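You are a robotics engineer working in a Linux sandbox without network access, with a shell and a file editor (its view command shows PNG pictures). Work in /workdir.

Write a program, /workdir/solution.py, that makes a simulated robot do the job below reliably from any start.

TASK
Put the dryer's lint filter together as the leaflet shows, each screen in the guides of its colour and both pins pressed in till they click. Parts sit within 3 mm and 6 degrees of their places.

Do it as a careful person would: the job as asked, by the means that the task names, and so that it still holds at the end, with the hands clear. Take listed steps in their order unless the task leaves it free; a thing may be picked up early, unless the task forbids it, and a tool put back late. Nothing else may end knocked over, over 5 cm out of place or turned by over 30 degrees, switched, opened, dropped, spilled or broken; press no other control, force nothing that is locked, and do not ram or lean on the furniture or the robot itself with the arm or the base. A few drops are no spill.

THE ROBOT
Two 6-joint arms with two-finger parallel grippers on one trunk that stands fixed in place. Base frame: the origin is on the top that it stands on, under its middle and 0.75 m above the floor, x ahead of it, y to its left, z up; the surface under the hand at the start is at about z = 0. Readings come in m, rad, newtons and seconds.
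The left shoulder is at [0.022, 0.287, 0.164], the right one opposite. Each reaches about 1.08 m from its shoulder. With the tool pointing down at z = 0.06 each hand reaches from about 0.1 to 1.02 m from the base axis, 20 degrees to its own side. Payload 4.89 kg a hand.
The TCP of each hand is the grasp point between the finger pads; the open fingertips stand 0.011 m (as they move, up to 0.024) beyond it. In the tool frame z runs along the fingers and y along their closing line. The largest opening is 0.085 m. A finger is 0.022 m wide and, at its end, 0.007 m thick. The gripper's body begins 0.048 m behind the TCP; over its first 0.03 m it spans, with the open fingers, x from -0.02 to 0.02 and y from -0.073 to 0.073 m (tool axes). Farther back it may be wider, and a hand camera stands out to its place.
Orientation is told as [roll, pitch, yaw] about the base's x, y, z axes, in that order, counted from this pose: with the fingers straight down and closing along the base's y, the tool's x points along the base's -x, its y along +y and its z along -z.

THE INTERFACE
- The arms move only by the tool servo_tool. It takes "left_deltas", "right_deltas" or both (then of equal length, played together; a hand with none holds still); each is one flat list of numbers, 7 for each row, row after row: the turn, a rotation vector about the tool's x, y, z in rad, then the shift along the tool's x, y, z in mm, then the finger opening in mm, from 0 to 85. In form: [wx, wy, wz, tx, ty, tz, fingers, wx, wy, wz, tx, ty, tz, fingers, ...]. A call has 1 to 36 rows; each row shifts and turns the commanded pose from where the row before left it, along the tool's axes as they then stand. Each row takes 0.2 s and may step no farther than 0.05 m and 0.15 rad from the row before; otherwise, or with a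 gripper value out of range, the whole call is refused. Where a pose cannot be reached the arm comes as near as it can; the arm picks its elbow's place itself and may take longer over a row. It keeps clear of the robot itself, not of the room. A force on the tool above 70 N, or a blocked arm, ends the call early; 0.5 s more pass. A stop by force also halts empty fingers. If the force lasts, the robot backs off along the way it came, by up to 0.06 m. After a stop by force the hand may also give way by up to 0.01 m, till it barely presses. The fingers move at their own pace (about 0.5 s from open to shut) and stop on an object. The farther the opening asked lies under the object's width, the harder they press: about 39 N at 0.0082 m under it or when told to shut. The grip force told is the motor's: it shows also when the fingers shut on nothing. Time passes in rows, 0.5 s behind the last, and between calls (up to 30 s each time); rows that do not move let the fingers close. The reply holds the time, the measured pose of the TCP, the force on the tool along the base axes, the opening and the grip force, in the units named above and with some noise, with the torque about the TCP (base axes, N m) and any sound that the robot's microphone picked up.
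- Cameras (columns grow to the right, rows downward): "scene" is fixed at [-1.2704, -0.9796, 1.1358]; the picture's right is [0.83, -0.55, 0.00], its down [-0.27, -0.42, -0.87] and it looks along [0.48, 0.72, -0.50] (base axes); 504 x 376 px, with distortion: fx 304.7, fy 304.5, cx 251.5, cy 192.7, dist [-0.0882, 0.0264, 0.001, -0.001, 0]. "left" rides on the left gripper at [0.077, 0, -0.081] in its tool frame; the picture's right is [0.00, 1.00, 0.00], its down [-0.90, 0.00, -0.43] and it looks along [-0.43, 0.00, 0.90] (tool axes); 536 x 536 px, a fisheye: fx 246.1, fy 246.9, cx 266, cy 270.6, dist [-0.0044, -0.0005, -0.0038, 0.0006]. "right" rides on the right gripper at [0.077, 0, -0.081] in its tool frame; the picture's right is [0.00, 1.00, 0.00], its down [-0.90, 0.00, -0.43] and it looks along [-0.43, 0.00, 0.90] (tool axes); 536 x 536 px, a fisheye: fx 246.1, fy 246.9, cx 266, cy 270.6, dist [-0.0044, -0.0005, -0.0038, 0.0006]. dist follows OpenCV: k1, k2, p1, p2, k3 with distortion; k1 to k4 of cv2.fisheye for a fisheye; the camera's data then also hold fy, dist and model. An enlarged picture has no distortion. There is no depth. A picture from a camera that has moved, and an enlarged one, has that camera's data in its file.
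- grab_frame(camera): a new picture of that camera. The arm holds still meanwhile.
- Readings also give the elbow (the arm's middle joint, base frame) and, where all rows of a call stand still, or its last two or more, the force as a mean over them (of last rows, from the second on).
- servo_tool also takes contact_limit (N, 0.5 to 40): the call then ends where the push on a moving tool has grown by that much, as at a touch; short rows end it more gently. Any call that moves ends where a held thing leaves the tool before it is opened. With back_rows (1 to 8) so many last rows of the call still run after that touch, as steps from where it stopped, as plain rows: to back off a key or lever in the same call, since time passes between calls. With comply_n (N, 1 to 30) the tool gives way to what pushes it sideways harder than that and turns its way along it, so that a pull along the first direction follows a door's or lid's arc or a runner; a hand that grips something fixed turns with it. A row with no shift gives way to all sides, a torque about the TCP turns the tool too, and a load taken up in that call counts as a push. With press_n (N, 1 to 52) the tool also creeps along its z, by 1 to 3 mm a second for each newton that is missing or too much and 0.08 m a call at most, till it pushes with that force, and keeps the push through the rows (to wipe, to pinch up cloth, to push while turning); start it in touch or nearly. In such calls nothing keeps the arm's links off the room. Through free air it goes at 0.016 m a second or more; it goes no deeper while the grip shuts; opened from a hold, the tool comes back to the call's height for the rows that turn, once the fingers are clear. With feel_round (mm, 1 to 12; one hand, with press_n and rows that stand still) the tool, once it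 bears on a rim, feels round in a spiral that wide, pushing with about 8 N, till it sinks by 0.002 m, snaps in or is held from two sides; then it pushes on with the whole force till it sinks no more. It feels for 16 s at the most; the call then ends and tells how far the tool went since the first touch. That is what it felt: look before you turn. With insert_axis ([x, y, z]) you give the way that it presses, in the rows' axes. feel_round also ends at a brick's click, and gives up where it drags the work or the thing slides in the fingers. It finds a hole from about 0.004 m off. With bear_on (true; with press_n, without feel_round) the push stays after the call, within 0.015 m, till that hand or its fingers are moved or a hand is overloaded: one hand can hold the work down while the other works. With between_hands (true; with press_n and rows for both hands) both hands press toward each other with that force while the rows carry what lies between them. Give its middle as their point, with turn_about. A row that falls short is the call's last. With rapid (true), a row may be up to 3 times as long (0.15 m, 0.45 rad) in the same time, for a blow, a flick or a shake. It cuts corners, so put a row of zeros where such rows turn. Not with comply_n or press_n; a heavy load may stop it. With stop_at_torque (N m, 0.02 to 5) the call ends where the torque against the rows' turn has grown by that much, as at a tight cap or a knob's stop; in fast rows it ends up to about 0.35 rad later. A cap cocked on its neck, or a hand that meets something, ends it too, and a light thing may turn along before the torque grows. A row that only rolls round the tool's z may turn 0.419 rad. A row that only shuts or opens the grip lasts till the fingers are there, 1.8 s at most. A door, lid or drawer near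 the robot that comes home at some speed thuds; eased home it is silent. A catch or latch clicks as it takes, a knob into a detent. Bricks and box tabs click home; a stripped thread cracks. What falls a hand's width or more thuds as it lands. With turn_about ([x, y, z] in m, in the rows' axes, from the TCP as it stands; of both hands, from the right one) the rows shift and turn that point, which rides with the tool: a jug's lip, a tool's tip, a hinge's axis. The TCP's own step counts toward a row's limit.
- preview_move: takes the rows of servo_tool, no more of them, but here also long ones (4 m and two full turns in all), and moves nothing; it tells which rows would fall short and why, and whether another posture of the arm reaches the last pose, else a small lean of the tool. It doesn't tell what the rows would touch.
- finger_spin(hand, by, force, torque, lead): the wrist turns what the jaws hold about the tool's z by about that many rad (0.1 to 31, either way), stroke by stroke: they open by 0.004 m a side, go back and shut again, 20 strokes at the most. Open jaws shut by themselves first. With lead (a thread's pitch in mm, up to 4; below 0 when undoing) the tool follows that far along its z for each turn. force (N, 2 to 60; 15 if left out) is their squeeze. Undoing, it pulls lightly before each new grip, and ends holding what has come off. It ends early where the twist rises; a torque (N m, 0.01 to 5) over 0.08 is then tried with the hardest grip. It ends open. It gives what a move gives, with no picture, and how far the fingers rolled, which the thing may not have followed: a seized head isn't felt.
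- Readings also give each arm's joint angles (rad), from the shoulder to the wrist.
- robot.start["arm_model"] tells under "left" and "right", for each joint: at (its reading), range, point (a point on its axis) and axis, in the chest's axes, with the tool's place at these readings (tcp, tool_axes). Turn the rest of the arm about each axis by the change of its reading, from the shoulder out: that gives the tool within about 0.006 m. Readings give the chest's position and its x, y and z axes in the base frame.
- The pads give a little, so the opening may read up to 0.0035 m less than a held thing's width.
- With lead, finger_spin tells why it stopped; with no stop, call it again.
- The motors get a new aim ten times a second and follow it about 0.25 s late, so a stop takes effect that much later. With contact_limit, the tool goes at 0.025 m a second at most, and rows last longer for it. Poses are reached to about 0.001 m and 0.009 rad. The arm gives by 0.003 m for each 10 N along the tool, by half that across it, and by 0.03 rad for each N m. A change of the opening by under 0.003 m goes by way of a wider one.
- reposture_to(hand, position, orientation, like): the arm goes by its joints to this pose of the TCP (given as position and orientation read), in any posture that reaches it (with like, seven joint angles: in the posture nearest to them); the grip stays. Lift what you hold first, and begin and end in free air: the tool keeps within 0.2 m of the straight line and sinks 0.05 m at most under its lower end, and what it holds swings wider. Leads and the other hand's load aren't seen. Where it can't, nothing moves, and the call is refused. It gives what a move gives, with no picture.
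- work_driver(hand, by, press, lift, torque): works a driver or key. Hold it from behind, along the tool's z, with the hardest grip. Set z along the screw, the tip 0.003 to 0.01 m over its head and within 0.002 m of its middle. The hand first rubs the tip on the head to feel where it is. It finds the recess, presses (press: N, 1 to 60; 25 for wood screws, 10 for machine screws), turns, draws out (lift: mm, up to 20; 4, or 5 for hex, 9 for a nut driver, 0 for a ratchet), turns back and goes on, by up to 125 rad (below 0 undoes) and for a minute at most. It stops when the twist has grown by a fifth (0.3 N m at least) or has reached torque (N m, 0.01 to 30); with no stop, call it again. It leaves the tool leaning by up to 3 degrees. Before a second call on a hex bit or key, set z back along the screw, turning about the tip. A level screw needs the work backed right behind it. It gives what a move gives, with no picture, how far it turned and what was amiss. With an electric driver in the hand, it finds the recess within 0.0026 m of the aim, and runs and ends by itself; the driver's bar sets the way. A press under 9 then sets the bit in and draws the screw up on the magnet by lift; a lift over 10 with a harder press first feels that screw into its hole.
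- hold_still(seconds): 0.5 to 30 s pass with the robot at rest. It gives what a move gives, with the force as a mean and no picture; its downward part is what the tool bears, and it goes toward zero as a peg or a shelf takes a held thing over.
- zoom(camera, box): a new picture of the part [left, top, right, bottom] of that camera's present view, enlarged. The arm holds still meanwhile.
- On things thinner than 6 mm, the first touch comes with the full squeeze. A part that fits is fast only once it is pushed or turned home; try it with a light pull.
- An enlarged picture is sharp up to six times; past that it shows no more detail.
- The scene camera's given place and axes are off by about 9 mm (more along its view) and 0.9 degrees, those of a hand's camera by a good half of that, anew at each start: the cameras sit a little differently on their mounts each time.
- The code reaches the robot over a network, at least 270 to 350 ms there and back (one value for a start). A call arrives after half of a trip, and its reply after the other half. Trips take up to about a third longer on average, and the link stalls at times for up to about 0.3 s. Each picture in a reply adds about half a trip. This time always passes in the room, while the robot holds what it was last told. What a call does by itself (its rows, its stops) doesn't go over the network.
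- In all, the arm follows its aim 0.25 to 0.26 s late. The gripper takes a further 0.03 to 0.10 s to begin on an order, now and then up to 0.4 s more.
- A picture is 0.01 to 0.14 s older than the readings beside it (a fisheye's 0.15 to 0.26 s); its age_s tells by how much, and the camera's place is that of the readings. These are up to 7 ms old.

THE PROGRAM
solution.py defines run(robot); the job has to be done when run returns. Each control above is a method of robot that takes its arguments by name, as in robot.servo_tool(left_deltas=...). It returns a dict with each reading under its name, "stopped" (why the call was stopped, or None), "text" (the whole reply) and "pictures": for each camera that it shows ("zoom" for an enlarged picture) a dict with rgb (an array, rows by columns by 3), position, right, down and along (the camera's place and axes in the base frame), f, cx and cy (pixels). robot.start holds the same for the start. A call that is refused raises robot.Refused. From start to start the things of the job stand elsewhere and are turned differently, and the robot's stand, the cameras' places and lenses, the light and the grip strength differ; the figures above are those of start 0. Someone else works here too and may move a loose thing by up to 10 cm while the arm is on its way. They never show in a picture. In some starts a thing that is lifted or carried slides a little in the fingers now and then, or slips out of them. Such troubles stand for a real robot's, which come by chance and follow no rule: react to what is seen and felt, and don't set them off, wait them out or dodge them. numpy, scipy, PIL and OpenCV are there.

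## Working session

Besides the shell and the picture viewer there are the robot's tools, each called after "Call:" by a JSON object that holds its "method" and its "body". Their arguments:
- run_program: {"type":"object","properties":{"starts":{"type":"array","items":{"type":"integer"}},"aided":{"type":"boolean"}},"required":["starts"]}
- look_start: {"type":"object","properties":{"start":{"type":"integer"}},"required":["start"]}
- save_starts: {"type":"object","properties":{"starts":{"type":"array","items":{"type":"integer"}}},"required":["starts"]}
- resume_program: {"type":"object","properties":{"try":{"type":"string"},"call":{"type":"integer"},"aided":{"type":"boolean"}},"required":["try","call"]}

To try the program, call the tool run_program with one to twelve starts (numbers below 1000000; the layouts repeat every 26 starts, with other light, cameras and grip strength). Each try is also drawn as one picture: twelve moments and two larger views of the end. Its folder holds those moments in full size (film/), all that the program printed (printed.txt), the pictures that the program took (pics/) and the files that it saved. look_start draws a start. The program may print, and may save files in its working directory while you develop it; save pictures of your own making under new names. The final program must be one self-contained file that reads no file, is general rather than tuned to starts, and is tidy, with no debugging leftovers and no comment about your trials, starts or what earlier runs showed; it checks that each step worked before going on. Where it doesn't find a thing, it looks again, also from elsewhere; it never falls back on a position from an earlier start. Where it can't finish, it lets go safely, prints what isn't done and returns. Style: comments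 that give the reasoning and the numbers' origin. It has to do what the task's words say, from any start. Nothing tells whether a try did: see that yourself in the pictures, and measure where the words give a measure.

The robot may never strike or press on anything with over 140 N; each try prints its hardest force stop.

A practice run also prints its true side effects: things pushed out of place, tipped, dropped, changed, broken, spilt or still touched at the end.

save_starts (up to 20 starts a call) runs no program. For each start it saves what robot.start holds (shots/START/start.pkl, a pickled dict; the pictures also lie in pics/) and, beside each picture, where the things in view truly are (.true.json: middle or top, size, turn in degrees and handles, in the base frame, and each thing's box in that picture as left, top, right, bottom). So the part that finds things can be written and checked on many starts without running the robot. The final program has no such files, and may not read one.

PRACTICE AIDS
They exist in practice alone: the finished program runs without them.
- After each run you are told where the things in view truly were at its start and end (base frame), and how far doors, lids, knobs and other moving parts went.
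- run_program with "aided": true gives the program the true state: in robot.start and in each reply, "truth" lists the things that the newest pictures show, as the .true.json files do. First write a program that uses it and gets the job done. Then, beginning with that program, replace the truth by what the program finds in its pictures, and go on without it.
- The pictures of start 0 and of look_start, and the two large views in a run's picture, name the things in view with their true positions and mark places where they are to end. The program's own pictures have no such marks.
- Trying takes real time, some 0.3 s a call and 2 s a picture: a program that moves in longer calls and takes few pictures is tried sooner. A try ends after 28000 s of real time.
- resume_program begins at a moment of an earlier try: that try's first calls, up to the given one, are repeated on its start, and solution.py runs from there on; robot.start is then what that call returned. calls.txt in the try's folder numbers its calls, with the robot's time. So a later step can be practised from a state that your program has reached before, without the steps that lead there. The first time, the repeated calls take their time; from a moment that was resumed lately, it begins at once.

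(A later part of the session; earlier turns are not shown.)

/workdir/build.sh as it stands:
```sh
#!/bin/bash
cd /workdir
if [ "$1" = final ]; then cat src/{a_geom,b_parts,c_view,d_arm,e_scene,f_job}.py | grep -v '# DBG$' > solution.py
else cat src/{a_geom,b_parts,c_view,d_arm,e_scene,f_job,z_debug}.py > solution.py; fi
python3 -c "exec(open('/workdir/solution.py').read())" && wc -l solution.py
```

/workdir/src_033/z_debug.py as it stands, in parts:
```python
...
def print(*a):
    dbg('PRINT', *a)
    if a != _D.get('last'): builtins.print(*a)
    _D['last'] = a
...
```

```bash
cd /workdir; grep -h -o "missed the .*;" runs/0[23]*/log.txt | sort | uniq -c; for r in 033_start1040 033_start1046 033_start1047 031_start7; do echo == $r; ./lg.sh $r 'board|follow|truth|preview' 150 | grep -B5 -A6 'missed the pin' | grep -v plan.*None$; done; sed -n 1,210p src/d_arm.py | sed -n '95,210p'
```

```text
      2 missed the orange screen;
      7 missed the pin;
      3 missed the purple screen;
== 033_start1040
550.3 v68 c385 seated cover [0.47 -0.12 0.25 13 -16 3.43] 0.925 (0.925 0.656 0.881 0.86 0.764 0.895)
550.3 v68 c392 plan 0.839 (0.021 <379.1 35.2 49.8|-180.0 0.0 -145.3> None)
560.7 v70 c398 inspect pin <380.2 35.1 20.5|2.4 -2.7 -24.0> 0.899 0.891
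560.7 v70 c405 plan 0.842 (0.021 <380.2 35.1 50.0|-180.0 0.0 -144.0> None)
579.8 v70 c411 gripped 0.0117 [0.86 -0.01 0.33 -8.07 -5.90 4.17]
581.2 v70 c412 PRINT the fingers missed the pin; looking again
584.7 v70 c423 plan 0.916 (0.021 <380.2 35.1 50.0|-180.0 0.0 -114.0> None)
595.7 v72 c429 inspect pin <381.2 62.2 12.2|146.6 -86.2 119.9> 0.965 0.984
595.7 v72 c437 plan 7.59 (0.021 <382.5 84.3 27.0|-180.0 -48.1 -93.6> None)
609.3 v74 c443 inspect pin <381.3 63.3 12.2|-3.5 -87.2 -88.9> 0.9 1
609.3 v74 c452 plan 6.49 (0.021 <382.2 83.8 29.3|-180.0 -42.2 -92.4> None)
630.5 v74 c458 gripped 0.0211 [0.22 0.00 -0.20 1.22 -0.05 -0.45]
== 033_start1046
562.4 v63 c370 seated cover [0.40 -0.82 0.19 3.05 7.70 -1.48] 0.938 (0.938 0.657 0.717 0.699 0.828 0.953)
562.4 v63 c379 plan 1.04 (0.021 <203.9 -71.4 49.2|-180.0 0.0 0.2> None)
575.4 v65 c385 inspect pin <204.4 -71.2 20.7|3.5 0.7 108.7> 0.826 0.848
575.4 v65 c394 plan 0.974 (0.021 <204.4 -71.2 50.1|180.0 0.0 -11.4> None)
596.5 v65 c400 gripped 0.0121 [-0.30 -0.27 -0.29 4.31 1.18 1.78]
598.4 v65 c401 PRINT the fingers missed the pin; looking again
602.0 v65 c414 plan 1.19 (0.021 <204.4 -71.2 50.1|180.0 -0.0 -146.4> None)
619.2 v67 c420 inspect pin None 0 False
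619.2 v67 c420 PRINT the pin isn't where it was; looking again
635.1 v70 c430 survey pin ((<122.4 -17.9 10.5|161.6 89.2 128.1> 0.977) (<324.5 169.8 27.7|0.5 0.8 54.6> 0.964))
635.1 v70 c430 survey pin ((<324.4 169.9 27.7|-0.7 0.4 -69.1> 0.958))
635.1 v70 c437 plan 0.851 (0.021 <324.4 169.9 57.1|-180.0 -0.0 140.9> None)
== 033_start1047
598.0 v76 c425 seated cover [-0.16 -0.70 -0.15 24 -7.47 -3.02] 0.896 (0.84 0.849 0.672 0.89 0.846 0.896)
598.0 v76 c432 plan 0.855 (0.021 <183.8 105.4 49.7|180.0 0.0 -116.1> None)
608.8 v78 c438 inspect pin <185.1 105.1 20.1|-0.1 0.3 -130.1> 0.907 0.886
608.8 v78 c445 plan 0.84 (0.021 <185.1 105.1 49.5|180.0 0.0 -115.1> None)
627.9 v78 c451 gripped 0.0115 [-0.02 -1.12 1.16 -0.85 -1.81 3.47]
629.5 v78 c452 PRINT the fingers missed the pin; looking again
633.0 v78 c463 plan 0.917 (0.021 <185.1 105.1 49.5|180.0 0.0 -145.1> None)
644.4 v80 c469 inspect pin None 0 False
644.4 v80 c469 PRINT the pin isn't where it was; looking again
660.0 v83 c479 survey pin ((<234.6 62.2 18.1|-179.3 1.1 60.8> 0.996) (<445.3 238.8 18.0|1.0 3.2 -123.3> 0.981))
660.0 v83 c479 survey pin ((<445.3 238.8 17.8|2.4 0.3 -53.0> 0.954))
660.0 v83 c522 plan 11.8 (0.021 <220.8 75.5 21.8|180.0 -60.0 -44.2> <130.0 166.9 10.5|150.0 -90.0 0.0>)
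== 031_start7
514.7 v69 c396 seated cover [-0.57 -0.13 0.11 18 -4.91 -2.57] 0.902 (0.902 0.608 0.735 0.861 0.874 0.878)
514.7 v69 c405 plan 0.867 (0.021 <184.2 104.0 49.0|-180.0 0.0 -120.7> None)
526.3 v71 c411 inspect pin <185.2 104.5 19.8|-0.1 0.0 93.6> 0.881 0.851
526.3 v71 c418 plan 0.849 (0.021 <185.2 104.5 49.3|-180.0 0.0 -116.4> None)
544.8 v71 c424 gripped 0.0121 [-0.32 -0.65 0.15 -0.43 -5.37 -0.83]
546.2 v71 c425 PRINT the fingers missed the pin; looking again
549.8 v71 c436 plan 0.916 (0.021 <185.2 104.5 49.3|-180.0 0.0 -146.4> None)
560.8 v73 c442 inspect pin None 0 False
560.8 v73 c442 PRINT the pin isn't where it was; looking again
575.0 v76 c452 survey pin ((<444.9 236.5 19.2|-2.4 0.8 -177.9> 0.975))
575.0 v76 c452 survey pin ()
592.4 v79 c461 survey pin ((<134.5 147.9 19.7|178.4 -0.8 -134.7> 0.975))
            return None
        first = self.read("joint angles") if solved[0] is None else solved[0][0]
        last = solved[1][0]
        hand = -self.length * EZ
        nearest = min(0.25, *(np.linalg.norm((carry(frame, hand) - self.base)[:2]) for frame in ends))

        def off_foot(frame):
            out = (carry(frame, hand) - self.base) * [1, 1, 0]
            return lift(shifted(frame, out * max(0, nearest / np.linalg.norm(out) - 1)))

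        def in_lane(frame):
            place = carry(frame, centre)[:2]
            return shifted(frame, np.r_[np.clip(place, *lane) - place, 0])

        turns = list(map(in_lane, ends))
        places = [carry(frame, centre) for frame in turns]
        count = int(max(apart(*turns) / 0.15, np.abs(last - first).max() / 0.5)) + 1
        between = []
        for share in np.arange(1, count) / count:
            rotation = self.forward(first + share * (last - first))[:3, :3]
            between.append(pose(places[0] + share * (places[1] - places[0]) - rotation @ centre, rotation))
        return [ends[0], *map(off_foot, [turns[0], *between, turns[1]]), ends[1], goal]

    def _rows(self, poses, step, twist):
        rows, frame = [], self.tool
        for goal in poses:
            shift, spin = goal[:3, 3] - frame[:3, 3], turn_of(inv(frame) @ goal)
            count = int(np.ceil(max(np.linalg.norm(shift) / step, np.linalg.norm(spin) / twist) - 1e-6))
            for k in range(count):
                axes = frame[:3, :3] @ turn(spin * k / count)
                rows.append([*spin / count, *axes.T @ shift / count / MM, self.asked / MM])
            frame = goal
        return rows

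    def _deltas(self, rows):
        return {f"{self.side}_deltas": [float(value) for row in rows for value in row]}

    def _servo(self, rows, **options):
        for first in range(0, len(rows), MAX_ROWS):
            self.reply = self.robot.servo_tool(**self._deltas(rows[first:first + MAX_ROWS]), **options)
            self.heard += self.reply["text"]
            dbg_reply(self)  # DBG
            if self.reply["stopped"]:
                break
        # Each move starts from the reading, and so makes up for what the last one was off.
        self.tool = self.measured()
        return self.reply["stopped"]

    def reaches(self, poses):
        """Whether the arm can follow these poses from where it is, by the robot's own check."""
        if any(self.solve(frame) is None for frame in poses[1:]):
            return False
        # The check skips what lies within a row, so the rows are as short as one call allows.
        for step in (0.03, 0.05, 0.08, 0.13, 0.3):
            rows = self._rows(poses, step, 5 * step)
            if len(rows) <= MAX_ROWS:
                break
        try:
            return not rows or "fall short" not in self.robot.preview_move(**self._deltas(rows[:MAX_ROWS]))["text"]
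        except self.robot.Refused:
            return False

    def move(self, poses, step=0.035, twist=0.14, rest=1, **options):
        """Follow the poses at step metres and twist radians a row. Gives why it was stopped, or None."""
        rows, still = self._rows(poses, step, twist), [0] * 6 + [self.asked / MM]
        return self._servo(rows + [still] * (rest if rows else max(rest, 1)), **options)

    def feel(self, poses, step, force=TOUCH):
        """Go from pose to pose, with a new reading at each, till something is touched. True if it is."""
        return any(self.move([goal], step, contact_limit=force) for goal in poses)

    def shift(self, by, step=0.01, **options):
        return self.move([shifted(self.tool, by)], step, **options)

    def grip(self, opening, pace=1.0):
        """Ask for an opening, at pace metres a row."""
        count = max(1, int(np.ceil(abs(opening - self.asked) / pace)))
        ramp = np.linspace(self.asked, opening, count + 1)[1:]
        self.asked = opening
        return self._servo([[0] * 6 + [width / MM] for width in [*ramp, opening]])

    def way_aside(self, other):
        """Joint angles on the way to behind the robot: past the other hand and the trunk, or else round outside.

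        The hand starts in free air, but furniture may stand close beside it and hang over the counter.
        So the arm first turns away as it is, and only draws itself up once it no longer points ahead.
        """
        joints = self.read("joint angles")

        def posture(swing, lean=joints[1], bend=joints[3]):
            return [swing, lean, 0, bend, joints[4] + lean + bend - joints[1] - joints[3], *joints[5:]]

        # Shoulder and elbow for the hand about 0.35 m from the foot, low and high, for either set of the wrist.
        low, high = ((-0.42, 1.93), (-0.05, 0.65)) if joints[5] > 0 else ((0.2, 1.3), (-0.05, 0.85))
        # The parts lie spread over some 0.7 m. Hands that are further apart may have furniture between them.
        inward = abs(self.tool[1, 3] - other.tool[1, 3]) < 0.7
        if turn(EZ * self.mirror * joints[0]) @ EX @ (self.tool[:3, 3] - self.base) < 0:
            # The arm reaches backward over its own shoulder, and can't leave that posture on the way.
            stations = [posture(joints[0] + swing, -0.5, 0.35) for swing in ((0.6, 3.2) if inward else (-1.7,))]
        elif inward:
            away = joints[0] + 0.35
            side = max(away, 0.6)
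            stations = [posture(away), posture(side, *low), posture(side + 0.6, *high), posture(2.2, *high)]
        else:
            stations = [posture(joints[0] - 0.35), posture(-2.7, *high)]
        return [step for pair in zip([joints, *stations], stations) for step in np.linspace(*pair, 11)[1:]]

    def park(self, other):
        """Get out of the other arm's way. Where something stops it, it backs off from that. True if it got there."""
        path = [self.forward(joints) for joints in self.way_aside(other)]
        if not self.move(path, step=0.045):
            return True
        reached = np.argmin([apart(self.tool, frame) for frame in path])
        self.move(path[:reached][:-4:-1])
        return False
```

```bash
cd /workdir; ls -la runs/033_start1046 | head -20; grep -n -E '^ *(38[0-9]|39[0-9]|40[0-2])\b' runs/033_start1046/calls.txt | cut -c1-200; head -3 runs/033_start1046/calls.txt | cut -c1-200
```

```text
total 30176
drwxr-xr-x   4 agent agent     4096 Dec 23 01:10 .
drwxr-xr-x 137 agent agent     4096 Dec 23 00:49 ..
-rw-r--r--   1 agent agent    13843 Jan  1  1970 calls.txt
drwxr-xr-x   2 agent agent     4096 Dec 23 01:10 film
-rw-r--r--   1 agent agent  1207292 Jan  1  1970 film.png
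-rw-r--r--   1 agent agent    16974 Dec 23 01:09 log.txt
-rw-r--r--   1 agent agent   160684 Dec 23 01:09 path.pkl
drwxr-xr-x   2 agent agent    12288 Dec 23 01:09 pics
-rw-r--r--   1 agent agent      107 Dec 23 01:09 printed.txt
-rw-r--r--   1 agent agent   105135 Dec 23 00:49 solution.py
-rw-r--r--   1 agent agent 29353509 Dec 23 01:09 views.pkl
380:380 570.7 s preview_move
381:381 572.4 s servo_tool
382:382 572.9 s zoom
383:383 573.5 s preview_move
384:384 575.4 s servo_tool
385:385 575.8 s zoom
386:386 578.5 s preview_move
387:387 578.9 s preview_move
388:388 579.5 s preview_move
389:389 580.1 s preview_move
390:390 580.7 s preview_move
391:391 581.3 s preview_move
392:392 582.0 s preview_move
393:393 582.6 s preview_move
394:394 583.2 s preview_move
395:395 583.6 s preview_move
396:396 585.3 s servo_tool
397:397 588.6 s servo_tool
398:398 590.7 s servo_tool
399:399 593.3 s servo_tool
400:400 596.5 s servo_tool
401:401 598.4 s servo_tool
402:402 600.3 s servo_tool
1 8.0 s servo_tool
2 10.3 s servo_tool
3 12.6 s servo_tool
```

```bash
cd /workdir; cp -r src src_034; cat > solution.py <<'E'
def run(robot):
    def show(r):
        print(r["time_s"], r["right_position"], r["right_opening"], [(t["centre"], t.get("tilt")) for t in r.get("truth", []) if "pin" in t["name"]])
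    show(robot.grab_frame(camera="right"))
    for k in range(9):
        robot.servo_tool(right_deltas=[0, 0, 0, 0, 0, 4.6, 37] * 2, contact_limit=3.5)
        show(robot.grab_frame(camera="right"))
    for w in (33, 29, 25, 21, 17, 12):
        robot.servo_tool(right_deltas=[0, 0, 0, 0, 0, 0, w])
        show(robot.grab_frame(camera="right"))
E
```

```text
(no output)
```

Call:
{"method": "resume_program", "body": {"try": "033_start1046", "call": 396, "aided": true}}

```text
start 1046: the program crashed; ended at 586 s after 1 calls; force stops 0; side effects: none; picture: runs/034_start1046/film.png
truly, at the start (base frame, m): filter housing middle [0.29, 0.018, 0.026], turned -90.0 degrees; orange mesh screen middle [0.365, 0.198, 0.039], turned -90.0 degrees; green mesh screen middle [0.365, 0.308, 0.039], turned -90.0 degrees; purple mesh screen middle [0.365, 0.253, 0.039], turned -90.0 degrees; filter foam block middle [0.284, 0.335, 0.038], turned -21.0 degrees; filter foam block middle [0.161, 0.175, 0.016], turned 34.0 degrees; seal frame middle [0.261, -0.254, 0.023], turned -90.0 degrees; filter cover middle [0.391, -0.254, 0.032], turned -90.0 degrees; locking pin middle [0.326, 0.17, 0.028], turned -77.0 degrees; locking pin middle [0.205, -0.071, 0.02], turned 72.0 degrees; lint filter leaflet middle [0.56, 0.018, 0.133], turned -90.0 degrees; lint filter parts board middle [0.31, 0.253, 0.017], turned -90.0 degrees; trolley castor middle [0.307, 0.433, 0.028], turned to 0.0 degrees (shut 0.0, open 360.0); cream trolley middle [0.488, 0.525, 0.382], turned -90.0 degrees; trolley wheel middle [0.302, 0.433, 0.015], turned to 0.0 degrees (shut 0.0, open 360.0); lint filter fittings board middle [0.325, -0.254, 0.01], turned -90.0 degrees
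truly, at the end (base frame, m): filter housing middle [0.29, 0.019, 0.026], turned -90.0 degrees; orange mesh screen middle [0.29, 0.079, 0.038], turned 90.0 degrees; green mesh screen middle [0.289, 0.019, 0.038], turned 90.0 degrees; purple mesh screen middle [0.29, -0.041, 0.038], turned -90.0 degrees; filter foam block middle [0.29, -0.012, 0.037], turned -90.0 degrees; filter foam block middle [0.289, 0.048, 0.037], turned 90.0 degrees; seal frame middle [0.29, 0.019, 0.043], turned 90.0 degrees; filter cover middle [0.289, 0.019, 0.07], turned 90.0 degrees; locking pin middle [0.326, 0.17, 0.028], turned -77.0 degrees; locking pin middle [0.205, -0.071, 0.02], turned 72.0 degrees; lint filter fittings board middle [0.325, -0.254, 0.01], turned -90.0 degrees; top white drawer unit drawer middle [0.169, -0.17, -0.111], slid to 0.0 (shut 0.0, open 0.475); lint filter leaflet middle [0.56, 0.018, 0.133], turned -90.0 degrees; lint filter parts board middle [0.31, 0.253, 0.017], turned -90.0 degrees; second white drawer unit drawer middle [0.169, -0.17, -0.241], slid to 0.0 (shut 0.0, open 0.475)
truly, parts that move: trolley castor turns from 0 (shut) to 360 (open) degrees: 0 at the start, 0 to 0 on the way, 0 at the end; trolley wheel turns from 0 (shut) to 360 (open) degrees: 0 at the start, 0 to 0 on the way, 0 at the end; top white drawer unit drawer slides from 0 (shut) to 475 (open) mm: 0 at the start, 0 to 0 on the way, 0 at the end; trolley wheel turns from 0 (shut) to 360 (open) degrees: 0 at the start, 0 to 0 on the way, 0 at the end; trolley wheel turns from 0 (shut) to 360 (open) degrees: 0 at the start, 0 to 0 on the way, 0 at the end; right white cupboard door turns from 0 (shut) to 108 (open) degrees: 0 at the start, 0 to 0 on the way, 0 at the end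; second white drawer unit drawer slides from 0 (shut) to 475 (open) mm: 0 at the start, 0 to 0 on the way, 0 at the end; trolley castor turns from 0 (shut) to 360 (open) degrees: 0 at the start, 0 to 0 on the way, 0 at the end
Traceback (most recent call last):
  File "solution.py", line 4, in run
    show(robot.grab_frame(camera="right"))
    ~~~~^^^^^^^^^^^^^^^^^^^^^^^^^^^^^^^^^^
  File "solution.py", line 3, in show
    print(r["time_s"], r["right_position"], r["right_opening"], [(t["centre"], t.get("tilt")) for t in r.get("truth", []) if "pin" in t["name"]])
          ~^^^^^^^^^^
KeyError: 'time_s'
```

```bash
cd /workdir; cat > solution.py <<'E'
def run(robot):
    def show(r):
        p = robot.grab_frame(camera="right")
        print(r["time_s"], r["right_position"], r["right_opening"], [(t["centre"], t.get("tilt")) for t in p.get("truth", []) if "pin" in t["name"]][-1:])
    show(robot.start)
    for k in range(9):
        show(robot.servo_tool(right_deltas=[0, 0, 0, 0, 0, 4.6, 37] * 2, contact_limit=3.5))
    for w in (33, 29, 25, 21, 17, 12):
        show(robot.servo_tool(right_deltas=[0, 0, 0, 0, 0, 0, w]))
E
```

```text
(no output)
```

Call:
{"method": "resume_program", "body": {"try": "033_start1046", "call": 396, "aided": true}}

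```text
start 1046: the program ran to its end; ended at 615 s after 31 calls; force stops 0; side effects: none; picture: runs/035_start1046/film.png
truly, at the start (base frame, m): filter housing middle [0.29, 0.018, 0.026], turned -90.0 degrees; orange mesh screen middle [0.365, 0.198, 0.039], turned -90.0 degrees; green mesh screen middle [0.365, 0.308, 0.039], turned -90.0 degrees; purple mesh screen middle [0.365, 0.253, 0.039], turned -90.0 degrees; filter foam block middle [0.284, 0.335, 0.038], turned -21.0 degrees; filter foam block middle [0.161, 0.175, 0.016], turned 34.0 degrees; seal frame middle [0.261, -0.254, 0.023], turned -90.0 degrees; filter cover middle [0.391, -0.254, 0.032], turned -90.0 degrees; locking pin middle [0.326, 0.17, 0.028], turned -77.0 degrees; locking pin middle [0.205, -0.071, 0.02], turned 72.0 degrees; lint filter leaflet middle [0.56, 0.018, 0.133], turned -90.0 degrees; lint filter parts board middle [0.31, 0.253, 0.017], turned -90.0 degrees; trolley castor middle [0.307, 0.433, 0.028], turned to 0.0 degrees (shut 0.0, open 360.0); cream trolley middle [0.488, 0.525, 0.382], turned -90.0 degrees; trolley wheel middle [0.302, 0.433, 0.015], turned to 0.0 degrees (shut 0.0, open 360.0); lint filter fittings board middle [0.325, -0.254, 0.01], turned -90.0 degrees
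truly, at the end (base frame, m): filter housing middle [0.29, 0.019, 0.026], turned -90.0 degrees; seal frame middle [0.29, 0.019, 0.043], turned 90.0 degrees; filter cover middle [0.289, 0.019, 0.07], turned 90.0 degrees; locking pin middle [0.326, 0.17, 0.028], turned -77.0 degrees; locking pin middle [0.123, -0.018, 0.011], turned 58.0 degrees; top white drawer unit drawer middle [0.169, -0.17, -0.111], slid to 0.0 (shut 0.0, open 0.475); lint filter fittings board middle [0.325, -0.254, 0.01], turned -90.0 degrees; second white drawer unit drawer middle [0.169, -0.17, -0.241], slid to 0.0 (shut 0.0, open 0.475); lint filter parts board middle [0.31, 0.253, 0.017], turned -90.0 degrees; lint filter leaflet middle [0.56, 0.018, 0.133], turned -90.0 degrees; third white drawer unit drawer middle [0.169, -0.17, -0.371], slid to 0.0 (shut 0.0, open 0.475)
truly, parts that move: trolley castor turns from 0 (shut) to 360 (open) degrees: 0 at the start, 0 to 0 on the way, 0 at the end; trolley wheel turns from 0 (shut) to 360 (open) degrees: 0 at the start, 0 to 0 on the way, 0 at the end; top white drawer unit drawer slides from 0 (shut) to 475 (open) mm: 0 at the start, 0 to 0 on the way, 0 at the end; second white drawer unit drawer slides from 0 (shut) to 475 (open) mm: 0 at the start, 0 to 0 on the way, 0 at the end; third white drawer unit drawer slides from 0 (shut) to 475 (open) mm: 0 at the start, 0 to 0 on the way, 0 at the end
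585.3 [0.2052, -0.0719, 0.135] 0.0367 [([0.205, -0.071, 0.02], 0)]
587.2 [0.2049, -0.0712, 0.1262] 0.0367 [([0.205, -0.071, 0.02], 0)]
589.3 [0.2045, -0.0714, 0.1164] 0.0367 [([0.205, -0.071, 0.02], 0)]
591.2 [0.2048, -0.0711, 0.1074] 0.0367 [([0.142, -0.03, 0.025], 151)]
593.2 [0.2046, -0.0712, 0.0977] 0.0367 [([0.123, -0.018, 0.011], 91)]
595.1 [0.2048, -0.0714, 0.0889] 0.0367 [([0.123, -0.018, 0.011], 91)]
596.9 [0.2047, -0.0712, 0.0789] 0.0367 [([0.123, -0.018, 0.011], 91)]
598.8 [0.2046, -0.0712, 0.0701] 0.0367 [([0.123, -0.018, 0.011], 91)]
600.6 [0.2051, -0.0707, 0.0611] 0.0367 [([0.123, -0.018, 0.011], 91)]
602.5 [0.2048, -0.0709, 0.0517] 0.0367 [([0.123, -0.018, 0.011], 91)]
604.7 [0.2048, -0.0708, 0.0519] 0.0327 [([0.123, -0.018, 0.011], 91)]
606.5 [0.2048, -0.0708, 0.0518] 0.0286 [([0.123, -0.018, 0.011], 91)]
608.2 [0.2048, -0.0708, 0.0518] 0.025 [([0.123, -0.018, 0.011], 91)]
609.9 [0.2048, -0.0708, 0.0518] 0.0207 [([0.123, -0.018, 0.011], 91)]
612.1 [0.2048, -0.0708, 0.0518] 0.0169 [([0.123, -0.018, 0.011], 91)]
614.0 [0.2048, -0.0708, 0.0517] 0.0118 [([0.123, -0.018, 0.011], 91)]
```

```bash
cd /workdir; ./build.sh
```

```text
2006 solution.py
```

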